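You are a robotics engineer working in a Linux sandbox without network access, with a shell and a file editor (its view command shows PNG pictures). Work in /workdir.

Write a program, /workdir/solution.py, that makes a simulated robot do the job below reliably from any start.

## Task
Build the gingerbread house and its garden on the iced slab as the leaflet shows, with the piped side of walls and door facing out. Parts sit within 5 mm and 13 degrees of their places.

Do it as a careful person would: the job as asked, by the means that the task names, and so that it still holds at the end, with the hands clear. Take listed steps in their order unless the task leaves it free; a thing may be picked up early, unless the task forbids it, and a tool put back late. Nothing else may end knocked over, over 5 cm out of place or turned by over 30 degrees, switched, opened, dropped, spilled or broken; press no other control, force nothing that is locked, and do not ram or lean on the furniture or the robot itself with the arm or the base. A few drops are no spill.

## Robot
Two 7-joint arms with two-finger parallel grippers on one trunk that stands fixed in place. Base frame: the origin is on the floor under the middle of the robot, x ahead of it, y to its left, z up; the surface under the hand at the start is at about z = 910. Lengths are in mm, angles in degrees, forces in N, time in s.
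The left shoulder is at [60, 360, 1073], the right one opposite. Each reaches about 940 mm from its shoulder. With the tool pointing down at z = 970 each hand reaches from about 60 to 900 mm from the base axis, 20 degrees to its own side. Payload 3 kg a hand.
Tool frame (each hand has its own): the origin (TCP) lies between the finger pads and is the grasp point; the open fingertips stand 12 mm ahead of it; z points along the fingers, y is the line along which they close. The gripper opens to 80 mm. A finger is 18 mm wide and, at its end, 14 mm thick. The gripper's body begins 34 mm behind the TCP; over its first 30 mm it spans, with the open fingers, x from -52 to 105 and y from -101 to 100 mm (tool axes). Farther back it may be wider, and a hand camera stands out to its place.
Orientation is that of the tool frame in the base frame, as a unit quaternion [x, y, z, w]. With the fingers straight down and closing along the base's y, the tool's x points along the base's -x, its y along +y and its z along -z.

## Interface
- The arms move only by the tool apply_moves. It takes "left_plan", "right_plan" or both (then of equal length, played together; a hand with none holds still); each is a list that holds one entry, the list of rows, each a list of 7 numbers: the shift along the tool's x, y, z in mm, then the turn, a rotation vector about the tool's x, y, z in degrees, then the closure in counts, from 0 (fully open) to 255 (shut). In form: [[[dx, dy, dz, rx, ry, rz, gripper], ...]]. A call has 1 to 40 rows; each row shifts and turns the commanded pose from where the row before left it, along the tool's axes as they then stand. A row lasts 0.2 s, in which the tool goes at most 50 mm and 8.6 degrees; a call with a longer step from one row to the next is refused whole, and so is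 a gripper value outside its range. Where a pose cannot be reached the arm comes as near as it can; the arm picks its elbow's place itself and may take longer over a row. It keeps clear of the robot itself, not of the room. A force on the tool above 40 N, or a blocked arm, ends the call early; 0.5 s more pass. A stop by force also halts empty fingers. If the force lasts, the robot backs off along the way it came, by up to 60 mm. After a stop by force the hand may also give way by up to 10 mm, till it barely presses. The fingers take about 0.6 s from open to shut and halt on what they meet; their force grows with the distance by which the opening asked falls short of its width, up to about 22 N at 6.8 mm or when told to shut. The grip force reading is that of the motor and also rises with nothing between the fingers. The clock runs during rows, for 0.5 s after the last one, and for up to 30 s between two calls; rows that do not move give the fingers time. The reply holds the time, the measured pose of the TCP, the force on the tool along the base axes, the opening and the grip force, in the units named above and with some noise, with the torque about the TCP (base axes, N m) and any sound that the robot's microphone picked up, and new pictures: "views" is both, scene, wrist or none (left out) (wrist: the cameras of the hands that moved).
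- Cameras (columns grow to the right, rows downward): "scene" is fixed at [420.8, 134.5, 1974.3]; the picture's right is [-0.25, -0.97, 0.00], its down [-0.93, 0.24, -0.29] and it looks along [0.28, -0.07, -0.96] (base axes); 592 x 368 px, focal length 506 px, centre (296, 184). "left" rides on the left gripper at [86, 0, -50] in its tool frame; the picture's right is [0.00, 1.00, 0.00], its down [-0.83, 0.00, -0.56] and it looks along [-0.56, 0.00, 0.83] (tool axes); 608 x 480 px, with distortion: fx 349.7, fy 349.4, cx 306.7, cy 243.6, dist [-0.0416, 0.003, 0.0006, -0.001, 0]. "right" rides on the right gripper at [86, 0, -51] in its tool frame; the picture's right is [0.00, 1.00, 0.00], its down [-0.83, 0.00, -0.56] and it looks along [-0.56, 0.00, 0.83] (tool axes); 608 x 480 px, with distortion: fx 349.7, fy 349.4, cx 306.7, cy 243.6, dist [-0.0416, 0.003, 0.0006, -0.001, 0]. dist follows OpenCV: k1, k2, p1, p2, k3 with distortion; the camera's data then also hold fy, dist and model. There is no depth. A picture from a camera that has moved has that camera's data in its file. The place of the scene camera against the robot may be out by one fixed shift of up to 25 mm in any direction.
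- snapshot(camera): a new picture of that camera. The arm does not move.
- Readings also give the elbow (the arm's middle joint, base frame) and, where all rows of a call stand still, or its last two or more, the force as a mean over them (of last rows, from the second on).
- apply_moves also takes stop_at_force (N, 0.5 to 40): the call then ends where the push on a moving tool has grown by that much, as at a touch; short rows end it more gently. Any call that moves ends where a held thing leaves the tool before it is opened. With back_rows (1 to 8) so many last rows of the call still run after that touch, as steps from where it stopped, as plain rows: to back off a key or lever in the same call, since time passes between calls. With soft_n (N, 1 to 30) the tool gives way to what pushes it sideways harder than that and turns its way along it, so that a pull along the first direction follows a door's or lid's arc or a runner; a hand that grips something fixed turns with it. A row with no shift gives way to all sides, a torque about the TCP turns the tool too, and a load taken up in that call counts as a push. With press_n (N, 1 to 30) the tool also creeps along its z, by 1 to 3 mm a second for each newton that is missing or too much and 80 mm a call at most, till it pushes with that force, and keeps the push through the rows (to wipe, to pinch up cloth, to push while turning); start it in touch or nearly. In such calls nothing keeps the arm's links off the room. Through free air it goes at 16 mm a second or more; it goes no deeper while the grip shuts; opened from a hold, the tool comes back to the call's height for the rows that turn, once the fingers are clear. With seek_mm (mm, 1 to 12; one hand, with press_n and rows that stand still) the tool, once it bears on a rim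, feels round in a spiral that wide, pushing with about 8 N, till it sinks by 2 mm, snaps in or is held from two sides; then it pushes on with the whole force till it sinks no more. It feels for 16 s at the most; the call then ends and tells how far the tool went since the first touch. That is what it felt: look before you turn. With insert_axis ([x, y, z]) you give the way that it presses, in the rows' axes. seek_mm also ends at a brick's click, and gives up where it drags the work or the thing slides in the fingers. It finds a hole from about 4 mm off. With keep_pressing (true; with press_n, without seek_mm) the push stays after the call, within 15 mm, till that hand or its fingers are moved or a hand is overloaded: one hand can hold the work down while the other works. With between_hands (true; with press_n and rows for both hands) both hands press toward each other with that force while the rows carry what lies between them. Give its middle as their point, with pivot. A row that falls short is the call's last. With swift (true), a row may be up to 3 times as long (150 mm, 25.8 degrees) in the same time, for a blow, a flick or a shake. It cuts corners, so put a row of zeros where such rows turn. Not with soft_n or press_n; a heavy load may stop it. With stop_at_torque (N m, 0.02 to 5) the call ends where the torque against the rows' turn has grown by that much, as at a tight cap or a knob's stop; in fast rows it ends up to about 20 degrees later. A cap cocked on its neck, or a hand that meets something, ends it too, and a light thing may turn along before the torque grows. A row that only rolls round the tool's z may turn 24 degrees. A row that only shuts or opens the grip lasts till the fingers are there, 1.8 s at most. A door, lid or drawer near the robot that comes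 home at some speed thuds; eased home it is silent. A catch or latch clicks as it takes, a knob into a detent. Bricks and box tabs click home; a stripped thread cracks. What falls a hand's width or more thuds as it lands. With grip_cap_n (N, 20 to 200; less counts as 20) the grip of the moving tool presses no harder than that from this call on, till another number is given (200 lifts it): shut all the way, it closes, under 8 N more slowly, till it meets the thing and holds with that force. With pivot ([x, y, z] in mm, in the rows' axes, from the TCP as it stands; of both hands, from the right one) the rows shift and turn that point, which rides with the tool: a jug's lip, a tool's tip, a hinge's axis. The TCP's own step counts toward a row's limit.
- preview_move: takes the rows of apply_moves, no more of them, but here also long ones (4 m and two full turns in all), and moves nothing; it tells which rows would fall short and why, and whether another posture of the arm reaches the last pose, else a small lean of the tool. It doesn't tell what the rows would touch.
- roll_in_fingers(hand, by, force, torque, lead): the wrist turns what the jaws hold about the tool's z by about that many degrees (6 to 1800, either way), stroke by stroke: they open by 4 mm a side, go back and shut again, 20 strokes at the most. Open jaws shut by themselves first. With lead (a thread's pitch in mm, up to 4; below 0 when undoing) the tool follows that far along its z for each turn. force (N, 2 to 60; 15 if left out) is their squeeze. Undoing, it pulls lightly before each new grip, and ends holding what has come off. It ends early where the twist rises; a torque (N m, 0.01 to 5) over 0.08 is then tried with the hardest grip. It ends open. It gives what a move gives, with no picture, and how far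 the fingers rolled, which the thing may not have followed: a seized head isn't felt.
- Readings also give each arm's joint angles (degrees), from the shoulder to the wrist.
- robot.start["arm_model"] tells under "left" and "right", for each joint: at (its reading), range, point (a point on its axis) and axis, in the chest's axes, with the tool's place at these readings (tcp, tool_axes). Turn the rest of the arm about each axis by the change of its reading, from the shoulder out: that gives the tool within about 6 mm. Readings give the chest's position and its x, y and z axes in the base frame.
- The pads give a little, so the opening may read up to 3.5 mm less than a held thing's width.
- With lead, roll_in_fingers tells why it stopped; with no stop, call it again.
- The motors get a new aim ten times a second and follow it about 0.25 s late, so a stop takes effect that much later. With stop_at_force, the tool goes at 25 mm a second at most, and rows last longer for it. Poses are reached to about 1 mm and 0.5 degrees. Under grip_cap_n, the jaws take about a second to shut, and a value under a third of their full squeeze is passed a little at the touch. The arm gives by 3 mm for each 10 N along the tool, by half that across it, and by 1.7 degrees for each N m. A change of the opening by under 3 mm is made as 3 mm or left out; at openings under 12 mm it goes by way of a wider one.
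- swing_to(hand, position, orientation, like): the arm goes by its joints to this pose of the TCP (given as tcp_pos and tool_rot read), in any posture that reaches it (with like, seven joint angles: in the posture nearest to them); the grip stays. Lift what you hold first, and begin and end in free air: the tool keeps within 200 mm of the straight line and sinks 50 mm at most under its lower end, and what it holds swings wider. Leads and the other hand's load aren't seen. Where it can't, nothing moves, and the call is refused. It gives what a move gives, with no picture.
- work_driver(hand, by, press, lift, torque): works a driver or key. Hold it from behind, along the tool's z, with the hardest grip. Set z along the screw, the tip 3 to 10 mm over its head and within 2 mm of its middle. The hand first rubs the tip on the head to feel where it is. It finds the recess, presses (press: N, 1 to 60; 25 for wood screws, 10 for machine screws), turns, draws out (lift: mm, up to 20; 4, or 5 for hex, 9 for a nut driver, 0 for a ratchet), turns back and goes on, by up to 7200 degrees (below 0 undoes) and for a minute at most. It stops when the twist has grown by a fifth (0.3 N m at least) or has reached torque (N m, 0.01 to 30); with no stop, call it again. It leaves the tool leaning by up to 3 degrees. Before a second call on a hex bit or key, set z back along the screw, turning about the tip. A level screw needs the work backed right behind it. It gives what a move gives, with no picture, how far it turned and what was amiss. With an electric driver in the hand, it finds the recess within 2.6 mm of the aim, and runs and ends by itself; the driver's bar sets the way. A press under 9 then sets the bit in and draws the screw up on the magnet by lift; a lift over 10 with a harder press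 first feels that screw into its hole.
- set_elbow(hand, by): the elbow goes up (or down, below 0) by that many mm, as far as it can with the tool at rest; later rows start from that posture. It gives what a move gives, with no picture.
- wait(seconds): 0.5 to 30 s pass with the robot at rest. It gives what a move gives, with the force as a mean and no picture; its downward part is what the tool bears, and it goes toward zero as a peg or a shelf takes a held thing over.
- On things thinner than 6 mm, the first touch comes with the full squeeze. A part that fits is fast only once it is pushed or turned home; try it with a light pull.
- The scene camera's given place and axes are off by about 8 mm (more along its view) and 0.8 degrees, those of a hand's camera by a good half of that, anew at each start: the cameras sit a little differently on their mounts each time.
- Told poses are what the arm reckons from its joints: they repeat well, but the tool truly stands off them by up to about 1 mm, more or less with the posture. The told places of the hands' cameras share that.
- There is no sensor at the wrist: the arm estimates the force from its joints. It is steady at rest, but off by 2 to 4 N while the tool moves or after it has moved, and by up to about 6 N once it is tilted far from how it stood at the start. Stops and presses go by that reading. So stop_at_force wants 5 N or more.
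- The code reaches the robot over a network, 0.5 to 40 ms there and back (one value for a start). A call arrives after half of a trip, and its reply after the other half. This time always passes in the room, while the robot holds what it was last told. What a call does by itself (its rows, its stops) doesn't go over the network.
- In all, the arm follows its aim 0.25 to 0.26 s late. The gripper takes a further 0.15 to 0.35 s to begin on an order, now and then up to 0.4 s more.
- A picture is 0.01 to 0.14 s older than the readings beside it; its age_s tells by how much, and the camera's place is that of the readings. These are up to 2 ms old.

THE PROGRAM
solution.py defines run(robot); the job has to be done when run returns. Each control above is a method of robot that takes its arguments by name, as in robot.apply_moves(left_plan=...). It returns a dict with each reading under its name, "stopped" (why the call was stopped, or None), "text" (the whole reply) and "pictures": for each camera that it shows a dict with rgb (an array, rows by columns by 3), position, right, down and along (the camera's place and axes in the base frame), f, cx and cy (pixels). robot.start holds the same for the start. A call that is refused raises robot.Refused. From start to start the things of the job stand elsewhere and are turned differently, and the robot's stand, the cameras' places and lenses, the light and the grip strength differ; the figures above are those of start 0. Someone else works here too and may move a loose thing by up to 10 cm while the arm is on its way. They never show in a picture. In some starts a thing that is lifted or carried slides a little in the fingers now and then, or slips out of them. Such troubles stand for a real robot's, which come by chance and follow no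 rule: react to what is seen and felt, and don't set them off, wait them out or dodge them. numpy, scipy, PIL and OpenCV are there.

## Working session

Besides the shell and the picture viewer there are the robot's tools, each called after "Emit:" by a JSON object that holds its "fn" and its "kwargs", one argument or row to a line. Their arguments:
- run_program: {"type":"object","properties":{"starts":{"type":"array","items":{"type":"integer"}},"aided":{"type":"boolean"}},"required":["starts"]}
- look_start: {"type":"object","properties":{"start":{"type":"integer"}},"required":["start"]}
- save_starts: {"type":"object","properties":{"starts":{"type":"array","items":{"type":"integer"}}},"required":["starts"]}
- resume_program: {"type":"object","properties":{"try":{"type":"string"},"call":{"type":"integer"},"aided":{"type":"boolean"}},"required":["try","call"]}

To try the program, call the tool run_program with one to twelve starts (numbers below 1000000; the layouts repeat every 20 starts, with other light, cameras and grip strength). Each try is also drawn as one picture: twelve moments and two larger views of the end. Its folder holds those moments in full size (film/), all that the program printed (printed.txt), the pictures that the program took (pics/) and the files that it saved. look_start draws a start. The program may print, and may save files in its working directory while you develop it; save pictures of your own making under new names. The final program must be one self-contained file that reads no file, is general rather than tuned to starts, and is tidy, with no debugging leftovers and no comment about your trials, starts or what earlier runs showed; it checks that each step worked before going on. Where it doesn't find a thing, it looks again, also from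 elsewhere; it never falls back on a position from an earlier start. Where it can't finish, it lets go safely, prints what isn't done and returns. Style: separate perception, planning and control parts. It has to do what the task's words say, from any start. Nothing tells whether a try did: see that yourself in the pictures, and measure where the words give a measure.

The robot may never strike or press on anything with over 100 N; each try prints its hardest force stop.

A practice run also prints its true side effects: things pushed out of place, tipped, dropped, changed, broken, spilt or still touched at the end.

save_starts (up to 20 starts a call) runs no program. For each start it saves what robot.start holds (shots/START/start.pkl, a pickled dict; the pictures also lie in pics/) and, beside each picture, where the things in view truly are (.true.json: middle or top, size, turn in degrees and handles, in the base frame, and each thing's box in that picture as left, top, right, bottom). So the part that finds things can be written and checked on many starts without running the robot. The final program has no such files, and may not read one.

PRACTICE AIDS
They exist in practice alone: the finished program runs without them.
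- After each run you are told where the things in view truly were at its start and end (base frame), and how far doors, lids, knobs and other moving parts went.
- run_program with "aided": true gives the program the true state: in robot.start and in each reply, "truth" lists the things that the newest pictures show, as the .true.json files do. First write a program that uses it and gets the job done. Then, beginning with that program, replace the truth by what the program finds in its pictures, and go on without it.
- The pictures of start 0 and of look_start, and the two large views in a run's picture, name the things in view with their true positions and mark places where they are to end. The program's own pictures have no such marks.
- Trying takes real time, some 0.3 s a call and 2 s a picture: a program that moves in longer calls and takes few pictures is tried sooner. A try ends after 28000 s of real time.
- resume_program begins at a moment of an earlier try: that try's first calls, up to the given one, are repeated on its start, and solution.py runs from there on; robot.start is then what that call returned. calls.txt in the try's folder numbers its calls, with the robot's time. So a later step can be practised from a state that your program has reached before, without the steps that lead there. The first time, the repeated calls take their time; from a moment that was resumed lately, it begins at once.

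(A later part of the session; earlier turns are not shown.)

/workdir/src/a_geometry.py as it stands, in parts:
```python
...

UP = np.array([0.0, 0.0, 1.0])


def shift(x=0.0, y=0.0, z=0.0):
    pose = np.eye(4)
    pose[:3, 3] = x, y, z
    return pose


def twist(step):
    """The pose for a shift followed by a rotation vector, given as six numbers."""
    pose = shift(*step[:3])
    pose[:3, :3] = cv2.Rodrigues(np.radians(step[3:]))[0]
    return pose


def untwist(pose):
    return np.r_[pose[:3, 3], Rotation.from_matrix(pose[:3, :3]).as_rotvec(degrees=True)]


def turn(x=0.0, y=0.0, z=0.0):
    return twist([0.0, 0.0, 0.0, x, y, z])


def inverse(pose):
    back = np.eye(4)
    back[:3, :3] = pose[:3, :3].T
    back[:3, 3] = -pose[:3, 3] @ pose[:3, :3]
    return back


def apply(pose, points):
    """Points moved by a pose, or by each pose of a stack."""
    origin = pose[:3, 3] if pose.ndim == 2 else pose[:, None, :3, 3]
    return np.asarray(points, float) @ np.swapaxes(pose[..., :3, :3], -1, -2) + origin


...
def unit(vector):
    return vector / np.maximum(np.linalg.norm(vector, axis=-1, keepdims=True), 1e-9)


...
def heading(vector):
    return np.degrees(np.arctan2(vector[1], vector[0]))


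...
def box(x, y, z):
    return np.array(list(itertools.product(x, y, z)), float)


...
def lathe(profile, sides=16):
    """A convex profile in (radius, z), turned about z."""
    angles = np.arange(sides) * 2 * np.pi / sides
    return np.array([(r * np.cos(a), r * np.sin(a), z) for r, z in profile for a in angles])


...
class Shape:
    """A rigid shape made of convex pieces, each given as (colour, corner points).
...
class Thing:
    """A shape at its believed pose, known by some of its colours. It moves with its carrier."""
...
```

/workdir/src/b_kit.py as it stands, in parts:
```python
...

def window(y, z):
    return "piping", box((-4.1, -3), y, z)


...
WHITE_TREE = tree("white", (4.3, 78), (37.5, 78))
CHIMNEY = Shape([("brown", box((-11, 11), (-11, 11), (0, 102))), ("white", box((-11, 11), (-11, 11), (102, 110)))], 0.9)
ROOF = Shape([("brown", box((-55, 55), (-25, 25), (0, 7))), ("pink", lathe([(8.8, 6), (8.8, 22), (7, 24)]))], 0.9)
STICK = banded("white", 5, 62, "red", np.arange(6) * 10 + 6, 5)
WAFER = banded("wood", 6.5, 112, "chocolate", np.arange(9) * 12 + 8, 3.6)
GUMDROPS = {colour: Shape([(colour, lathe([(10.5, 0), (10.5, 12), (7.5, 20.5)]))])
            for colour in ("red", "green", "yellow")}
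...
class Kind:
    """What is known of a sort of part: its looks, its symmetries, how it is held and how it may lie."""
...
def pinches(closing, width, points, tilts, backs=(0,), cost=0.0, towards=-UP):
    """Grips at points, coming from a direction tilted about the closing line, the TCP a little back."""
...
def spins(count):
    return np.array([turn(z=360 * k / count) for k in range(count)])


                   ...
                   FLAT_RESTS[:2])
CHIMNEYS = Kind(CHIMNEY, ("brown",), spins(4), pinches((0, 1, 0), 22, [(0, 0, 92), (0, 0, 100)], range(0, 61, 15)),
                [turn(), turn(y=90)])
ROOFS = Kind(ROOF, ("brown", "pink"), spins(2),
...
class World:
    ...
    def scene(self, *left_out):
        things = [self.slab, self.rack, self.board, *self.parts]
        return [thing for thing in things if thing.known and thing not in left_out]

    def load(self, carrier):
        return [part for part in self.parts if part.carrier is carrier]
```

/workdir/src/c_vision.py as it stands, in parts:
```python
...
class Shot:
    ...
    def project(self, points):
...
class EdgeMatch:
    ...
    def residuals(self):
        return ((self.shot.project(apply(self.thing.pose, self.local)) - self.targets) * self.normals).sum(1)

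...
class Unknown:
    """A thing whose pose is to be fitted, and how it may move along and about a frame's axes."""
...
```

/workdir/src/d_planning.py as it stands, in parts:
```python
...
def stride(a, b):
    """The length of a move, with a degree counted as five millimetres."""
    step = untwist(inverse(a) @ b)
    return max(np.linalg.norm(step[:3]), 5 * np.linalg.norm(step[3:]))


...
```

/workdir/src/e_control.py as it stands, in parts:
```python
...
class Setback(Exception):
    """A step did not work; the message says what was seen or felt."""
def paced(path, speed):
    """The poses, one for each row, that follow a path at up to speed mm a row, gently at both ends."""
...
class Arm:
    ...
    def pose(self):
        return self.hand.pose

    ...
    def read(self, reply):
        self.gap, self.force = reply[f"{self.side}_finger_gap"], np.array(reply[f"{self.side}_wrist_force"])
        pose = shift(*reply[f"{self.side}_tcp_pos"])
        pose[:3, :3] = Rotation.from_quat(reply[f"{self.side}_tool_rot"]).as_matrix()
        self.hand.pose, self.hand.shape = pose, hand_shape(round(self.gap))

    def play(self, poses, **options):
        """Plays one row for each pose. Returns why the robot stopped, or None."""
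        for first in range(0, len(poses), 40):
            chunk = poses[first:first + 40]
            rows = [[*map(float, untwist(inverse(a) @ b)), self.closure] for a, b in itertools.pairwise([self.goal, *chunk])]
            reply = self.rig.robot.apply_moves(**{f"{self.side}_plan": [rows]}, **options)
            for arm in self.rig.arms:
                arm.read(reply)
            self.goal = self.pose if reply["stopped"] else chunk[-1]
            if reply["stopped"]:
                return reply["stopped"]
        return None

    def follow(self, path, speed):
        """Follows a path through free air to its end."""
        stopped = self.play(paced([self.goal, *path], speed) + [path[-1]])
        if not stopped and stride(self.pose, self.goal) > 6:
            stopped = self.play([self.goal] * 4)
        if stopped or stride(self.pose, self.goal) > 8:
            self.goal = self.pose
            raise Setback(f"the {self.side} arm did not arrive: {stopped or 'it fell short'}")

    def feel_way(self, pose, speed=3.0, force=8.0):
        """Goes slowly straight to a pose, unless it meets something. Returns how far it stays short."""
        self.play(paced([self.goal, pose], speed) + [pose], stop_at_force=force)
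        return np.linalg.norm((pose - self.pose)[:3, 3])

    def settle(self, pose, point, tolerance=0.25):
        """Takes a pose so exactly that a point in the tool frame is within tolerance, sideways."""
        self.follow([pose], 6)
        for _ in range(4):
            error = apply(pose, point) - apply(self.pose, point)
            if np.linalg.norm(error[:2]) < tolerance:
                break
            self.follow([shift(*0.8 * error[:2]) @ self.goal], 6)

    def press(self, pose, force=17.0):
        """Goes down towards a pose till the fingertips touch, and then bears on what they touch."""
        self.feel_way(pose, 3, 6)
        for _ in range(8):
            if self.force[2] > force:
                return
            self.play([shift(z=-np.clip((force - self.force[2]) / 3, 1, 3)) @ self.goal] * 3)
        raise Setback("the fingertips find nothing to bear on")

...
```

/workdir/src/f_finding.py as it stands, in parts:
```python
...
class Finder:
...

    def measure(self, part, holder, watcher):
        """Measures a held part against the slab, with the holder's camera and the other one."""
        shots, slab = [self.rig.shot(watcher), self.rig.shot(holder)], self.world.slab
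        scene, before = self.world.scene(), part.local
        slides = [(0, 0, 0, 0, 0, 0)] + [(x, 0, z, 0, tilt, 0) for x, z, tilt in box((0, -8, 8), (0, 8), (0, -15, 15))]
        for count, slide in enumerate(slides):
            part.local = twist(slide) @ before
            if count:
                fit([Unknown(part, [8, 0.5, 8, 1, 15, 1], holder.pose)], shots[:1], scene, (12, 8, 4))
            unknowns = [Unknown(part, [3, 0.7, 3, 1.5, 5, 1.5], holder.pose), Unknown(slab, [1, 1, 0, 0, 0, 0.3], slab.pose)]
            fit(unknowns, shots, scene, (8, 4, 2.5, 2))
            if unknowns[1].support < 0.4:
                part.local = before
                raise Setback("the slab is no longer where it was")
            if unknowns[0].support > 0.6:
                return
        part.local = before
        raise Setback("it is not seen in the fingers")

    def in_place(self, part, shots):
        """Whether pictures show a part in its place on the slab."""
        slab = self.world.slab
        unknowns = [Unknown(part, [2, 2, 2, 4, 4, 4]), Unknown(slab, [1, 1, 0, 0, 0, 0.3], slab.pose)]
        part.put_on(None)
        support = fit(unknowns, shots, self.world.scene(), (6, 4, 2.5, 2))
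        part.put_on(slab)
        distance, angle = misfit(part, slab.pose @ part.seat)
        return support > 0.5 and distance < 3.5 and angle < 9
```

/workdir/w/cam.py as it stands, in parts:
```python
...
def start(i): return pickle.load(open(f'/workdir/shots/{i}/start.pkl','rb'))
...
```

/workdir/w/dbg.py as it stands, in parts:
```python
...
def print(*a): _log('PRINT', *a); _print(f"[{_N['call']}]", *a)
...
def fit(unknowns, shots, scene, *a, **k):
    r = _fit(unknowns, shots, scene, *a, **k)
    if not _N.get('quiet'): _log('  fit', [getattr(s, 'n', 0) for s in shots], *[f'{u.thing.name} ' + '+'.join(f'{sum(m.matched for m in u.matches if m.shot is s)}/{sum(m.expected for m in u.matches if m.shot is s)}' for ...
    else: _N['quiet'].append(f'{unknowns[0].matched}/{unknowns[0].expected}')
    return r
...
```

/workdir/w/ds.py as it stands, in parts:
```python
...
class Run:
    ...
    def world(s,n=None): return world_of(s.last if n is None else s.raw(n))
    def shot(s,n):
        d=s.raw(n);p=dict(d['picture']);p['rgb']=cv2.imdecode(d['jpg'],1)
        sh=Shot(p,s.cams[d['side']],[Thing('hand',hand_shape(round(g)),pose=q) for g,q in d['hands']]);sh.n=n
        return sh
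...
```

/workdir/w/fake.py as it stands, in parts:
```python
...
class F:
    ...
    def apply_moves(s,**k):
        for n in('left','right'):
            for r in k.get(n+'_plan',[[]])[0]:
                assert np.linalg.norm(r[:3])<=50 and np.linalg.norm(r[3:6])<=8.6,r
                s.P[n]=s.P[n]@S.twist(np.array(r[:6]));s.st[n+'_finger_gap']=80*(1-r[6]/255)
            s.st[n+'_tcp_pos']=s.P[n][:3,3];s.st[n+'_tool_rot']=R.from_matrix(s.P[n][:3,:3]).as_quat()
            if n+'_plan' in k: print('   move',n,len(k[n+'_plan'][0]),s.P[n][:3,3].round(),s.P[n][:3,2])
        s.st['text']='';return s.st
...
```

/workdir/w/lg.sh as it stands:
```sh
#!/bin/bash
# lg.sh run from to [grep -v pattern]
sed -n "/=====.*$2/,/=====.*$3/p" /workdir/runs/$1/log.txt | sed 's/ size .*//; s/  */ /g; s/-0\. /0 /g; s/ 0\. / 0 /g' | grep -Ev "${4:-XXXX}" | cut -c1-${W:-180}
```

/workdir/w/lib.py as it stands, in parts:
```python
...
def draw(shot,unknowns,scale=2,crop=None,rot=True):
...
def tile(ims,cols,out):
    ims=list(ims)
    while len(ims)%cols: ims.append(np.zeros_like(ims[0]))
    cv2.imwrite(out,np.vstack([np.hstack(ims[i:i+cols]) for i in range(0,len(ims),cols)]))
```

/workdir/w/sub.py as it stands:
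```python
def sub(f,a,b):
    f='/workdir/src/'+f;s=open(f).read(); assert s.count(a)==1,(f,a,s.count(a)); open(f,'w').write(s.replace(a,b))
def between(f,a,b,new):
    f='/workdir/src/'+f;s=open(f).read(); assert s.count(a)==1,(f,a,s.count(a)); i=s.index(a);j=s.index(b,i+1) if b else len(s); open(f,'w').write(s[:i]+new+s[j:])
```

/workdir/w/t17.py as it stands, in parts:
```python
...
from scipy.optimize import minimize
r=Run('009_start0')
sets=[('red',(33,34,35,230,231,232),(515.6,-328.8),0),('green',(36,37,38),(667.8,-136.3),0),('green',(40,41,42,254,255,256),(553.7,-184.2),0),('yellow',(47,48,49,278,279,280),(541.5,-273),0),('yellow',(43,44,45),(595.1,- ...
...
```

View /workdir/pics/a1.png

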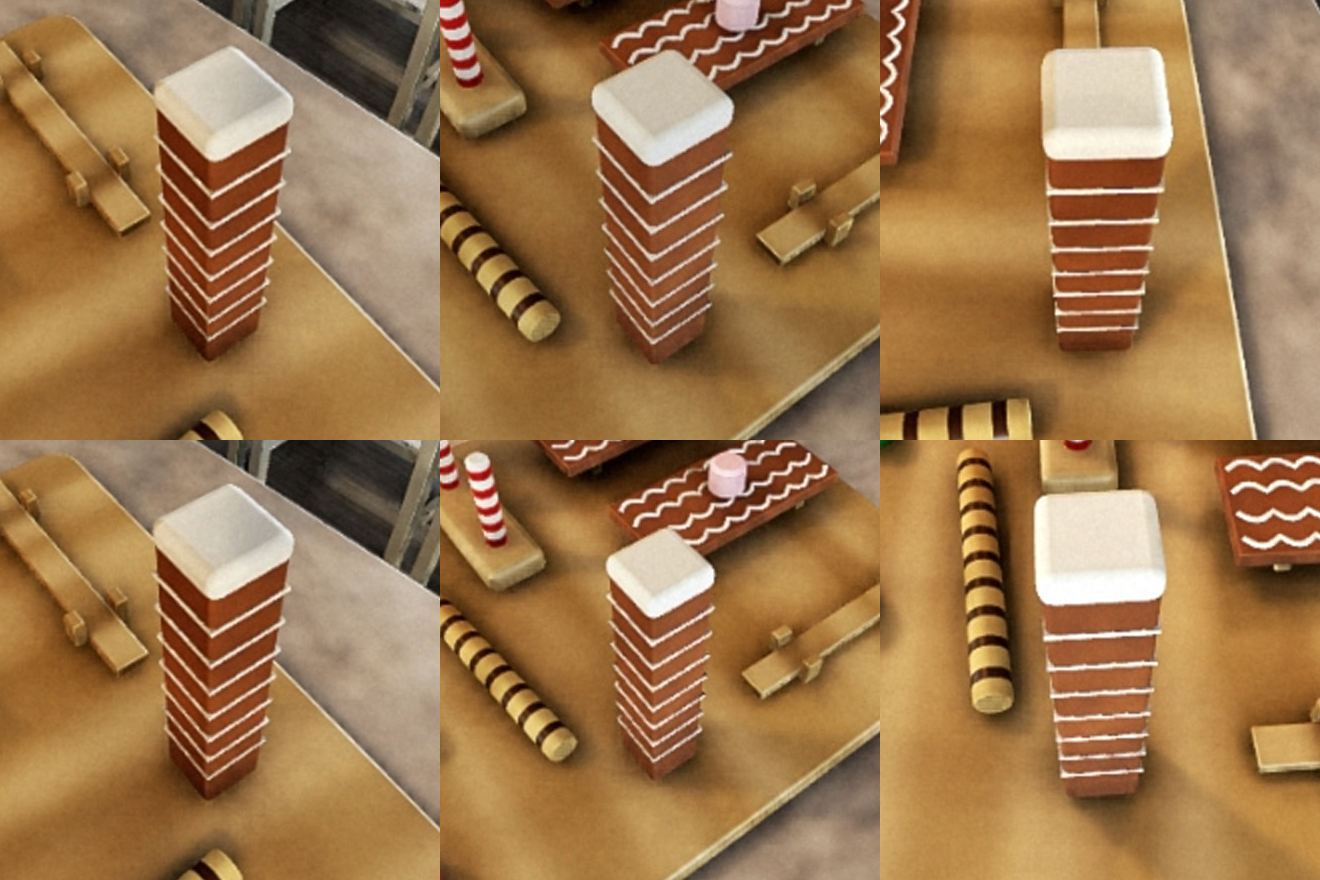

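```bash
cd /workdir/w; cat > t18.py <<'E'
from ds import *
r=Run('009_start0')
shots=[r.shot(n) for n in (118,119,120,121,122,123)]
P=shift(619,-350,922)@turn(z=-98+90)
ims=[]
for s in shots:
    best=max(spins(4),key=lambda q:(P@q)[:3,0]@unit(s.pose[:3,3]-P[:3,3]))
    F=P@best
    ys=np.arange(-18,18,1/6);zs=np.arange(120,-6,-1/6);Y,Z=np.meshgrid(ys,zs)
    uv=s.project(apply(F,np.dstack([Y*0+11,Y,Z]))).astype('f4')
    im=np.uint8(np.clip(cv2.remap(s.rgb,uv[...,0],uv[...,1],cv2.INTER_CUBIC),0,255))[:,:,::-1].copy()
    g=im[:,90:126,0].mean(1)
    from scipy.signal import find_peaks
    print(s.n,zs[find_peaks(g,prominence=40)[0]])
    for z in range(0,120,10): y=int((120-z)*6);cv2.line(im,(0,y),(10,y),(255,0,0));cv2.putText(im,str(z),(10,y),0,.4,(255,0,0))
    for y in (-11,11): cv2.line(im,(int((y+18)*6),0),(int((y+18)*6),756),(0,255,0))
    ims.append(im)
tile(ims,6,'../pics/a1.png')
E
python t18.py
```

```text
118 [108.33  92.83  81.    69.    57.17  45.17  33.33  21.33]
119 [107.    91.    78.67  66.5   54.33  42.17  29.83  17.67]
120 [108.33  92.67  80.67  68.33  56.5   44.5   32.83  20.67]
121 [108.67  93.33  81.5   69.67  57.83  45.67  34.    22.17]
122 [105.    91.33  79.17  67.    54.83  42.67  30.67  18.33]
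123 [103.17  90.83  78.67  66.5   54.17  42.    29.67  17.67]
```

View /workdir/pics/a1.png

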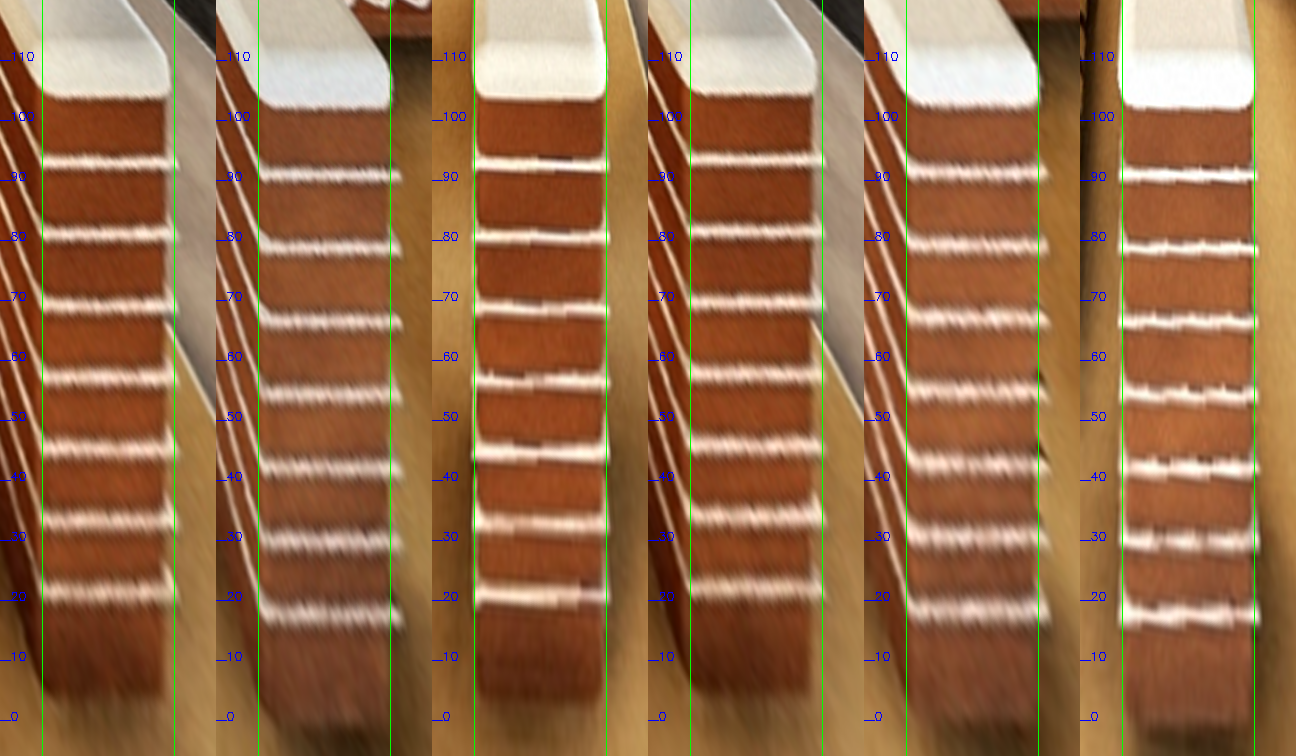

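```bash
cd /workdir/w; python - <<'E'
from sub import *
between('a_geometry.py','def inverse(pose):','def apply(','')
sub('a_geometry.py','UP = np.array([0.0, 0.0, 1.0])\n','UP = np.array([0.0, 0.0, 1.0])\ninverse = np.linalg.inv\n')
sub('b_kit.py',"lathe([(10.5, 0), (10.5, 12), (7.5, 20.5)])","lathe([(10, 0), (11, 1), (10.4, 15), (7.2, 22)])")
E
cat > t19.py <<'E'
from ds import *
from scipy.optimize import minimize
r=Run('009_start0')
shots=[r.shot(n) for n in (118,119,120,121,122,123)]
w=r.world(119);ch=w.parts[4]
def mk(p):
    z0,th,out,cw,c0,c1,b,rr=p
    sq=lambda h,z:box((-h,h),(-h,h),z)
    cap=np.vstack([sq(cw-rr,(c0,c1)),box((-cw,cw),(-cw+rr,cw-rr),(c0+rr,c1-rr)),box((-cw+rr,cw-rr),(-cw,cw),(c0+rr,c1-rr))])
    return Shape([("brown",sq(11,(0,104))),("white",cap)]+[("piping",sq(11+out,(z0+12*k-th/2,z0+12*k+th/2))) for k in range(7)],b)
def ev(p,verbose=False,cols=("brown","piping","white")):
    t=Thing('c',mk(p),cols,shift(619,-350,922)@turn(z=-8))
    u=Unknown(t,[2,2,1,.3,.3,2]);fit([u],shots,w.scene(ch),(4,3,2))
    res=np.concatenate([m.residuals() for m in u.matches])
    if verbose:
        print(t.pose[:3,3],heading(t.pose[:3,0]),[(c,sum(m.matched for m in u.matches if m.colour==c),sum(m.expected for m in u.matches if m.colour==c)) for c in cols])
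        tile([draw(s,[u],2,((619,-350,985),220)) for s in shots],3,'../pics/a1.png')
    return np.mean(np.minimum(res**2,1.5))
x0=np.array([18.5,1.2,.4,11.6,101.5,110,.9,1.3])
ev(x0,True)
o=minimize(ev,x0,method='Nelder-Mead',options=dict(maxfev=150,initial_simplex=x0+np.vstack([np.zeros(8),np.diag([.5,.3,.2,.3,.7,.7,.3,.4])])))
print(o.x,o.fun);ev(o.x,True)
E
time python t19.py
```

```text
[ 619.39 -350.44  922.86] -8.295389986378638 [('brown', 242, 393), ('piping', 431, 501), ('white', 124, 213)]
[ 19.13   1.08   0.58  11.1  100.7  111.08   1.25   1.08] 0.19666441454056469
[ 619.13 -350.56  923.73] -8.202053001456491 [('brown', 225, 376), ('piping', 473, 559), ('white', 137, 218)]
real	1m33.246s
user	1m46.123s
sys	0m0.208s
```

View /workdir/pics/a1.png

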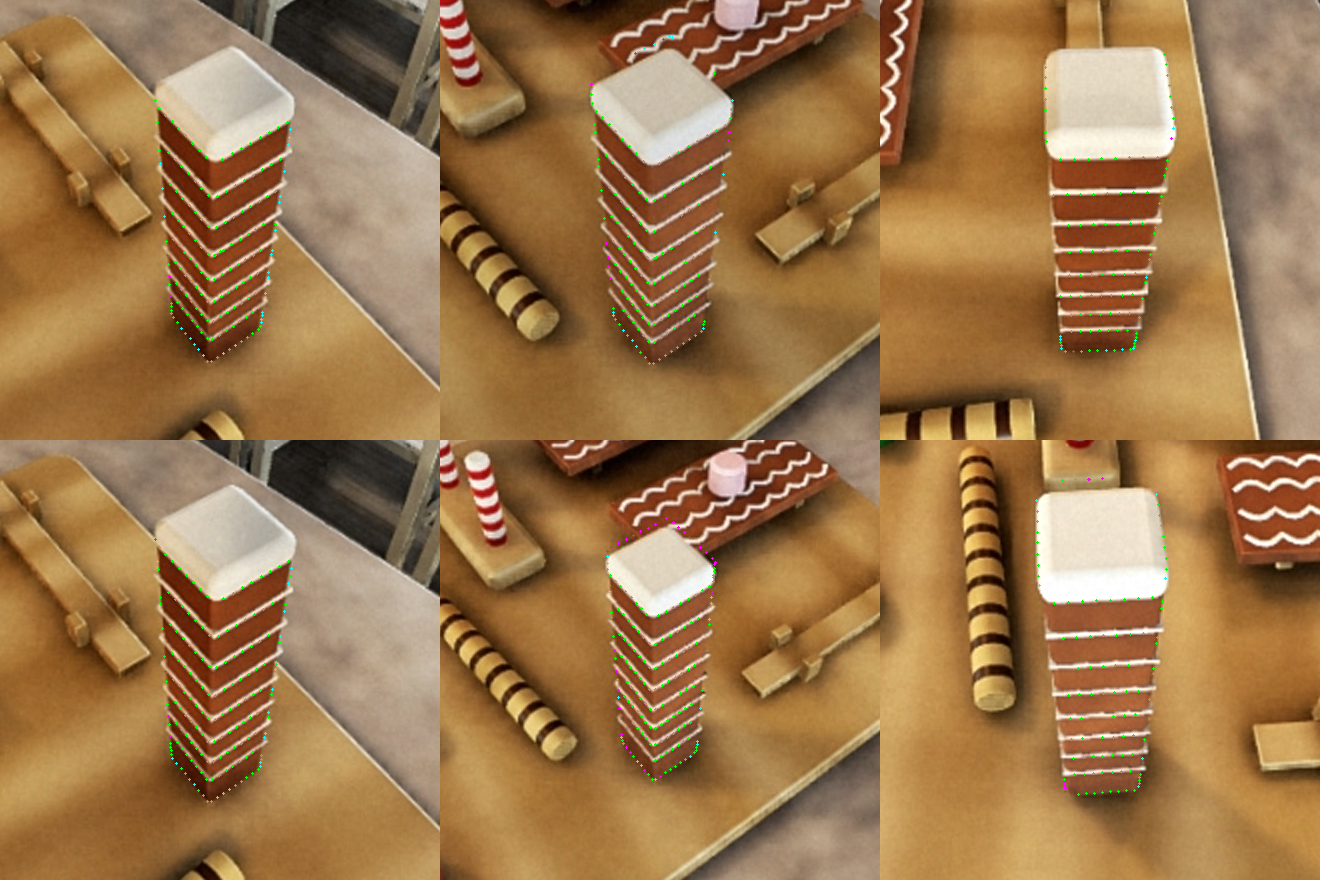

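```bash
cd /workdir; grep -n "feel right" runs/009_start0/log.txt | awk '{print $1,$6}' | tr '\n' ' '; echo; grep -n "feel left" runs/009_start0/log.txt | awk '{print $1,$6}' | tr '\n' ' '; echo; w/lg.sh 009_start0 "the door" "right roof" " fit " | head -40; grep TEXT runs/009_start0/log.txt | cut -d' ' -f3- | cut -c1-200 | sort | uniq -c | sort -rn | head -12
```

```text
20:[78 1.7 22:[82 2.5 30:[102 2.7 32:[107 1.5 146:[350 3.2 152:[361 2.9 472:[475 5.2 478:[488 5.4 484:[500 4.9 490:[512 5.3 496:[524 4.9 502:[536 4.7 510:[548 5.2 516:[560 5.8 522:[572 5.9 528:[584 6.6 534:[598 7.1 540:[612 6.6 548:[626 5.9 554:[640 6.1 560:[654 6.2 566:[668 6.2 572:[682 5.6 578:[696 5.9 602:[722 5.1 608:[736 5.6 614:[750 5.8 620:[765 5.5 626:[779 6.6 632:[795 6.6 640:[811 6.6 646:[829 6.8 652:[847 7.0 658:[866 7.1 664:[885 7.8 670:[904 7.6 678:[924 7.9 684:[944 7.7 690:[963 7.9 697:[987 0.4 710:[1027 1.8 729:[1054 1.4 776:[1139 0.8 783:[1159 2.0 794:[1175 1.4 803:[1197 1.5 
37:[119 4.4 42:[131 4.2 46:[142 4.2 58:[159 0.5 65:[179 0.7 76:[195 0.5 85:[215 0.6 96:[231 1.5 103:[248 1.2 112:[279 0.9 123:[295 1.0 130:[314 0.6 135:[334 0.6 272:[425 0.8 740:[1070 0.9 747:[1090 0.6 758:[1107 0.7 765:[1123 0.6 
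[415 103s] ===== setting in the door
[420 104s] recognise [147, 148] door True 119/136 66/81 [672.56 282.79 946.78] z [0 0 1.] belief-truth [-0.44 -0.21 -0.22]
[420 105s] plan door left [2.98 0.25 1.36] 50 50 [-7.5 0 27. ] [ 0.26 0.01 -0.97]
[423 105s] opening left 50 49.9
[425 105s] feel left short 0.8 [3.3 1.7 0.8]
[426 105s] opening left 0 31.0
[429 106s] TEXT ['heard: thud']
[433 110s] PRINT Setback while setting in the door: the slab is no longer where it was.
[439 118s] PRINT Setback while setting in the door: it is not seen in the fingers.
[444 122s] PRINT Setback while setting in the door: the slab is no longer where it was.
[448 129s] PRINT Setback while setting in the door: it is not seen in the fingers.
[452 131s] measured [-1.54 1.01 33.44 0.42 -8.97 1.45] in hand [ 3.01 0.35 0.97 0.7 9.02 -1.34] belief-truth [ 2.28 -0.99 -0.21]
[459 135s] PRINT Setback while setting in the door: the slab is no longer where it was.
[465 144s] PRINT Setback while setting in the door: it is not seen in the fingers.
[465 144s] PRINT Not done: setting in the door.
[465 144s] ===== setting in the right roof panel
      3    TEXT ["stopped in row 9 (left hand): the force on the tool changed by as much as was asked; the commanded pose now lies on the row's line, as far along as th"]
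      1    TEXT ['heard: thud']
```

```bash
cd /workdir; sed -n '1,8p;76,80p' runs/009_start0/calls.txt | cut -c1-260; python - <<'E'
import pickle
s=pickle.load(open('shots/0/start.pkl','rb'))
print({k:v for k,v in s.items() if 'tcp' in k or 'rot' in k})
print(s['text'][:1500])
E
```

```text
1 7.8 s apply_moves
2 7.8 s snapshot
3 12.1 s apply_moves
4 12.1 s snapshot
5 14.8 s apply_moves
6 14.8 s snapshot
7 18.9 s apply_moves
8 18.9 s snapshot
76 176.1 s apply_moves
77 177.6 s apply_moves
78 179.8 s apply_moves
79 181.3 s apply_moves
80 182.8 s apply_moves
{'left_tcp_pos': [508.6, 180.4, 1182.5], 'left_tool_rot': [0.001, 1.0, 0.0, -0.001], 'right_tcp_pos': [633.7, -283.5, 1251.2], 'right_tool_rot': [0.001, 1.0, 0.0, 0.001]}
t: 0.0
left_tcp_pos: [508.6, 180.4, 1182.5]
left_tool_rot: [0.001, 1.0, 0.0, -0.001]
left_wrist_force: [0.0, 0.0, 0.0]
left_ft_torque: [0.0, 0.0, 0.0]
left_finger_gap: 80.1
left_finger_force: 0.0
left_joint angles: [12.5, -14.3, 8.3, 117.7, 2.1, 76.5, 19.9]
left_elbow: [57.9, 347.9, 1398.9]
right_tcp_pos: [633.7, -283.5, 1251.2]
right_tool_rot: [0.001, 1.0, 0.0, 0.001]
right_wrist_force: [0.0, 0.0, 0.0]
right_ft_torque: [0.0, 0.0, 0.0]
right_finger_gap: 80.1
right_finger_force: 0.0
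right_joint angles: [4.9, 4.1, 2.8, 86.9, -0.2, 88.9, 7.8]
right_elbow: [164.2, -347.0, 1382.1]
chest position: [0.1, 0.0, 1073.1]
chest axes: [[1.0, -0.0002, 0.0], [0.0002, 1.0, 0.0], [0.0, 0.0, 1.0]]
```

```bash
cd /workdir/w; python - <<'E'
from sub import *
between('b_kit.py','CHIMNEY = Shape(','ROOF = Shape(','''CHIMNEY = Shape([("brown", square(11, (0, 102))), ("white", square(11.2, (102, 111)))]
                + [("piping", square(11.5, (z - 0.6, z + 0.6))) for z in range(20, 93, 12)], 1.2)
''')
sub('b_kit.py','def window(y, z):','''def square(half_width, heights):
    return box((-half_width, half_width), (-half_width, half_width), heights)


def window(y, z):''')
sub('b_kit.py','CHIMNEYS = Kind(CHIMNEY, ("brown",), spins(4), pinches((0, 1, 0), 22, [(0, 0, 92), (0, 0, 100)], range(0, 61, 15)),\n                [turn(), turn(y=90)])',
 'CHIMNEYS = Kind(CHIMNEY, ("brown", "piping"), spins(4),\n                pinches((0, 1, 0), 22, [(0, 0, 92), (0, 0, 100)], range(0, 61, 15)), [turn(), turn(y=90)])')

between('e_control.py','    def play(self, poses, **options):','    def press(self','''    def play(self, poses, **options):
        """Plays one row for each pose. Returns why the robot stopped, or None.

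        Rows are relative, so the goal is tied to the measured pose whenever the two nearly agree.
        """
        stopped = None
        while poses and not stopped:
            chunk, poses = poses[:40], poses[40:]
            rows = [[*map(float, untwist(inverse(a) @ b)), self.closure] for a, b in itertools.pairwise([self.goal, *chunk])]
            try:
                reply = self.rig.robot.apply_moves(**{f"{self.side}_plan": [rows]}, **options)
            except self.rig.robot.Refused as refusal:
                raise Setback(f"a move was refused: {refusal}") from refusal
            for arm in self.rig.arms:
                arm.read(reply)
            self.goal, stopped = chunk[-1], reply["stopped"]
        if stopped or stride(self.goal, self.pose) < 10:
            self.goal = self.pose
        return stopped

    def follow(self, path, speed):
        """Follows a path through free air to its end."""
        stopped = self.play(paced([self.goal, *path], speed) + [path[-1]])
        if not stopped and stride(self.pose, path[-1]) > 5:
            stopped = self.play(paced([self.goal, path[-1]], speed) + [path[-1]] * 3)
        if stopped or stride(self.pose, path[-1]) > 8:
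            raise Setback(f"the {self.side} arm did not arrive: {stopped or 'it fell short'}")

    def feel_way(self, pose, speed=3.0, force=8.0):
        """Goes slowly straight to a pose, unless it meets something. Returns how far it stays short."""
        self.play(paced([self.goal, pose], speed) + [pose], stop_at_force=force)
        return np.linalg.norm((pose - self.pose)[:3, 3])

    def settle(self, pose, point, tolerance=0.25):
        """Takes a pose so exactly that a point in the tool frame is within tolerance, sideways."""
        self.follow([pose], 6)
        for _ in range(4):
            error = apply(pose, point) - apply(self.pose, point)
            if np.linalg.norm(error[:2]) < tolerance:
                break
            self.follow([shift(*0.8 * error[:2]) @ self.goal], 6)

''')

between('f_finding.py','    def measure(self, part, holder, watcher):','    def in_place(','''    def measure(self, part, grip, holder, watcher, doubt=1.0):
        """Measures a held part against the slab, with the holder's camera and the other one.

        The pads leave it free only to slide and turn between them, by about doubt mm and degrees.
        """
        shots, slab, scene = [self.rig.shot(watcher), self.rig.shot(holder)], self.world.slab, self.world.scene()
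        before = twist(untwist(part.local @ grip.pose) * [1, 0, 1, 0, 1, 0]) @ inverse(grip.pose)
        slab_before = slab.pose
        for slide in [None, *box((0, -8, 8), (0, 8), (0, -15, 15))]:
            part.local, slab.pose = before, slab_before
            if slide is not None:
                part.local, doubt = twist([slide[0], 0, slide[1], 0, slide[2], 0]) @ before, 3.0
                fit([Unknown(part, [8, 0, 8, 0, 15, 0], holder.pose)], shots[:1], scene, (12, 8, 4))
            unknowns = [Unknown(part, [doubt, 0.5, doubt, 0.6, 1.5 * doubt, 0.6], holder.pose),
                        Unknown(slab, [1, 1, 0, 0, 0, 0.3], slab.pose)]
            fit(unknowns, shots, scene, (8, 4, 2.5, 2))
            if unknowns[0].support > 0.6 and unknowns[1].support > 0.4:
                return
        part.local, slab.pose = before, slab_before
        raise Setback("it is not seen in the fingers" if unknowns[1].support > 0.4 else "the slab is no longer where it was")

''')
E
cat t12.py | head -30; cat t14.py
```

```text
"recalibrate the saved surveys with the slab's height fixed; spot the loose parts by tiles"
from ds import *
W={42:(628,-154,934),43:(889,-341,916),47:(693,-427,916),48:(727,-85,933),49:(743,-372,933),51:(698,19,934),53:(901,-323,928),54:(692,-462,916)}
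out={}
for st,p in W.items():
    r=Run(f'008_start{st}');w=r.world();sl=w.slab;P=sl.pose.copy();P[2,3]=928;sl.pose=P
    S_=[r.shot(n) for n in range(1,15)]
    for c,idx in ((r.cams['left'],[0,2,3,4,5]),(r.cams['right'],[1,6,7,8,9])):
        u=Unknown(sl,[10,10,0,0,0,3],sl.pose);fit([u],[S_[i] for i in idx],[sl],(6,4,2.5,2),calibrate=True)
        0 and print(st,c.mount.value,u.offset.value,round(u.support,2))
    out[st]=({k:c.mount.value for k,c in r.cams.items()},sl.pose)
    f=Finder.__new__(Finder);f.world=w;wf=w.parts[8];t=time.time()
    c=f.candidates(wf,S_,box((480,700,920),range(-550,551,220),(0,)),115)
    print('   ',p,[(round(s,2),apply(q,wf.shape.middle).round()) for s,q in c[:4]],round(time.time()-t))
pickle.dump(out,open('recal.pkl','wb'))
"offline planning over layouts"
from lib import *
from cam import start,truth
class A: pass
def world_true(i):
    w=World();T={t['name']:t for t in truth(i)}
    def P(n,sh): t=T[n];return shift(*t['centre'])@turn(z=t['yaw']+90)@shift(*-sh.middle)
    w.slab.pose=P('iced cake slab',SLAB);w.backdrop.pose=w.slab.pose
    w.rack.pose=P('plain gable wall',GABLE);w.board.pose=P('gingerbread chimney',CHIMNEY)
    for p in w.parts:
        if p.home is not None: p.carrier,p.local=p.tray,p.home
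    t=T['wafer roll'];w.parts[8].pose=shift(*t['centre'])@turn(z=t['yaw']+90)@turn(y=90)@shift(z=-56)
    for k,p in enumerate(w.parts[11:14]): p.carrier=w.board;p.local=shift(-70,30+55*k)
    arms=[]
    for s in('left','right'):
        a=A();a.side=s;st=start(i);a.shoulder=np.add(st["chest position"],st["arm_model"][s]["point"][0]);arms.append(a)
    return w,arms
def show(tr): return 'NONE' if tr is None else f'{tr.arm.side[0]}{tr.cost:.1f}'
if __name__=='__main__':
  for i in map(int,sys.argv[1:]):
    w,arms=world_true(i);t=time.time();o=[]
    wf=w.parts[8];tr=plan_transfer(arms,wf,*parking_goals(wf,w),w);o.append('park '+show(tr))
    c=apply(inverse(w.slab.pose)@wf.pose,wf.shape.corners)[:,:2]
    if tr and ((c>[-330,-170])&(c<[120,170])).all(1).any(): wf.pose=tr.put.part;o.append('!')
    for tray,pt,reach in((w.slab,(42,0,0),765),(w.rack,(0,0,0),780)):
        oth=[x for x in w.scene(tray) if x.carrier is not tray]
        m=plan_draw(tray,[(arms[0].shoulder,pt,reach)],oth);o.append(f'{m[:2]} r{footprint_room(tray,oth,m):.0f}');tray.pose=shift(*m)@tray.pose
    for p in w.parts:
        tr=plan_transfer(arms,p,*seat_goals(p,w.slab),w);o.append(show(tr));p.carrier=w.slab;p.local=p.seat
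    print(i,*o,f'{time.time()-t:.0f}s',flush=True)
```

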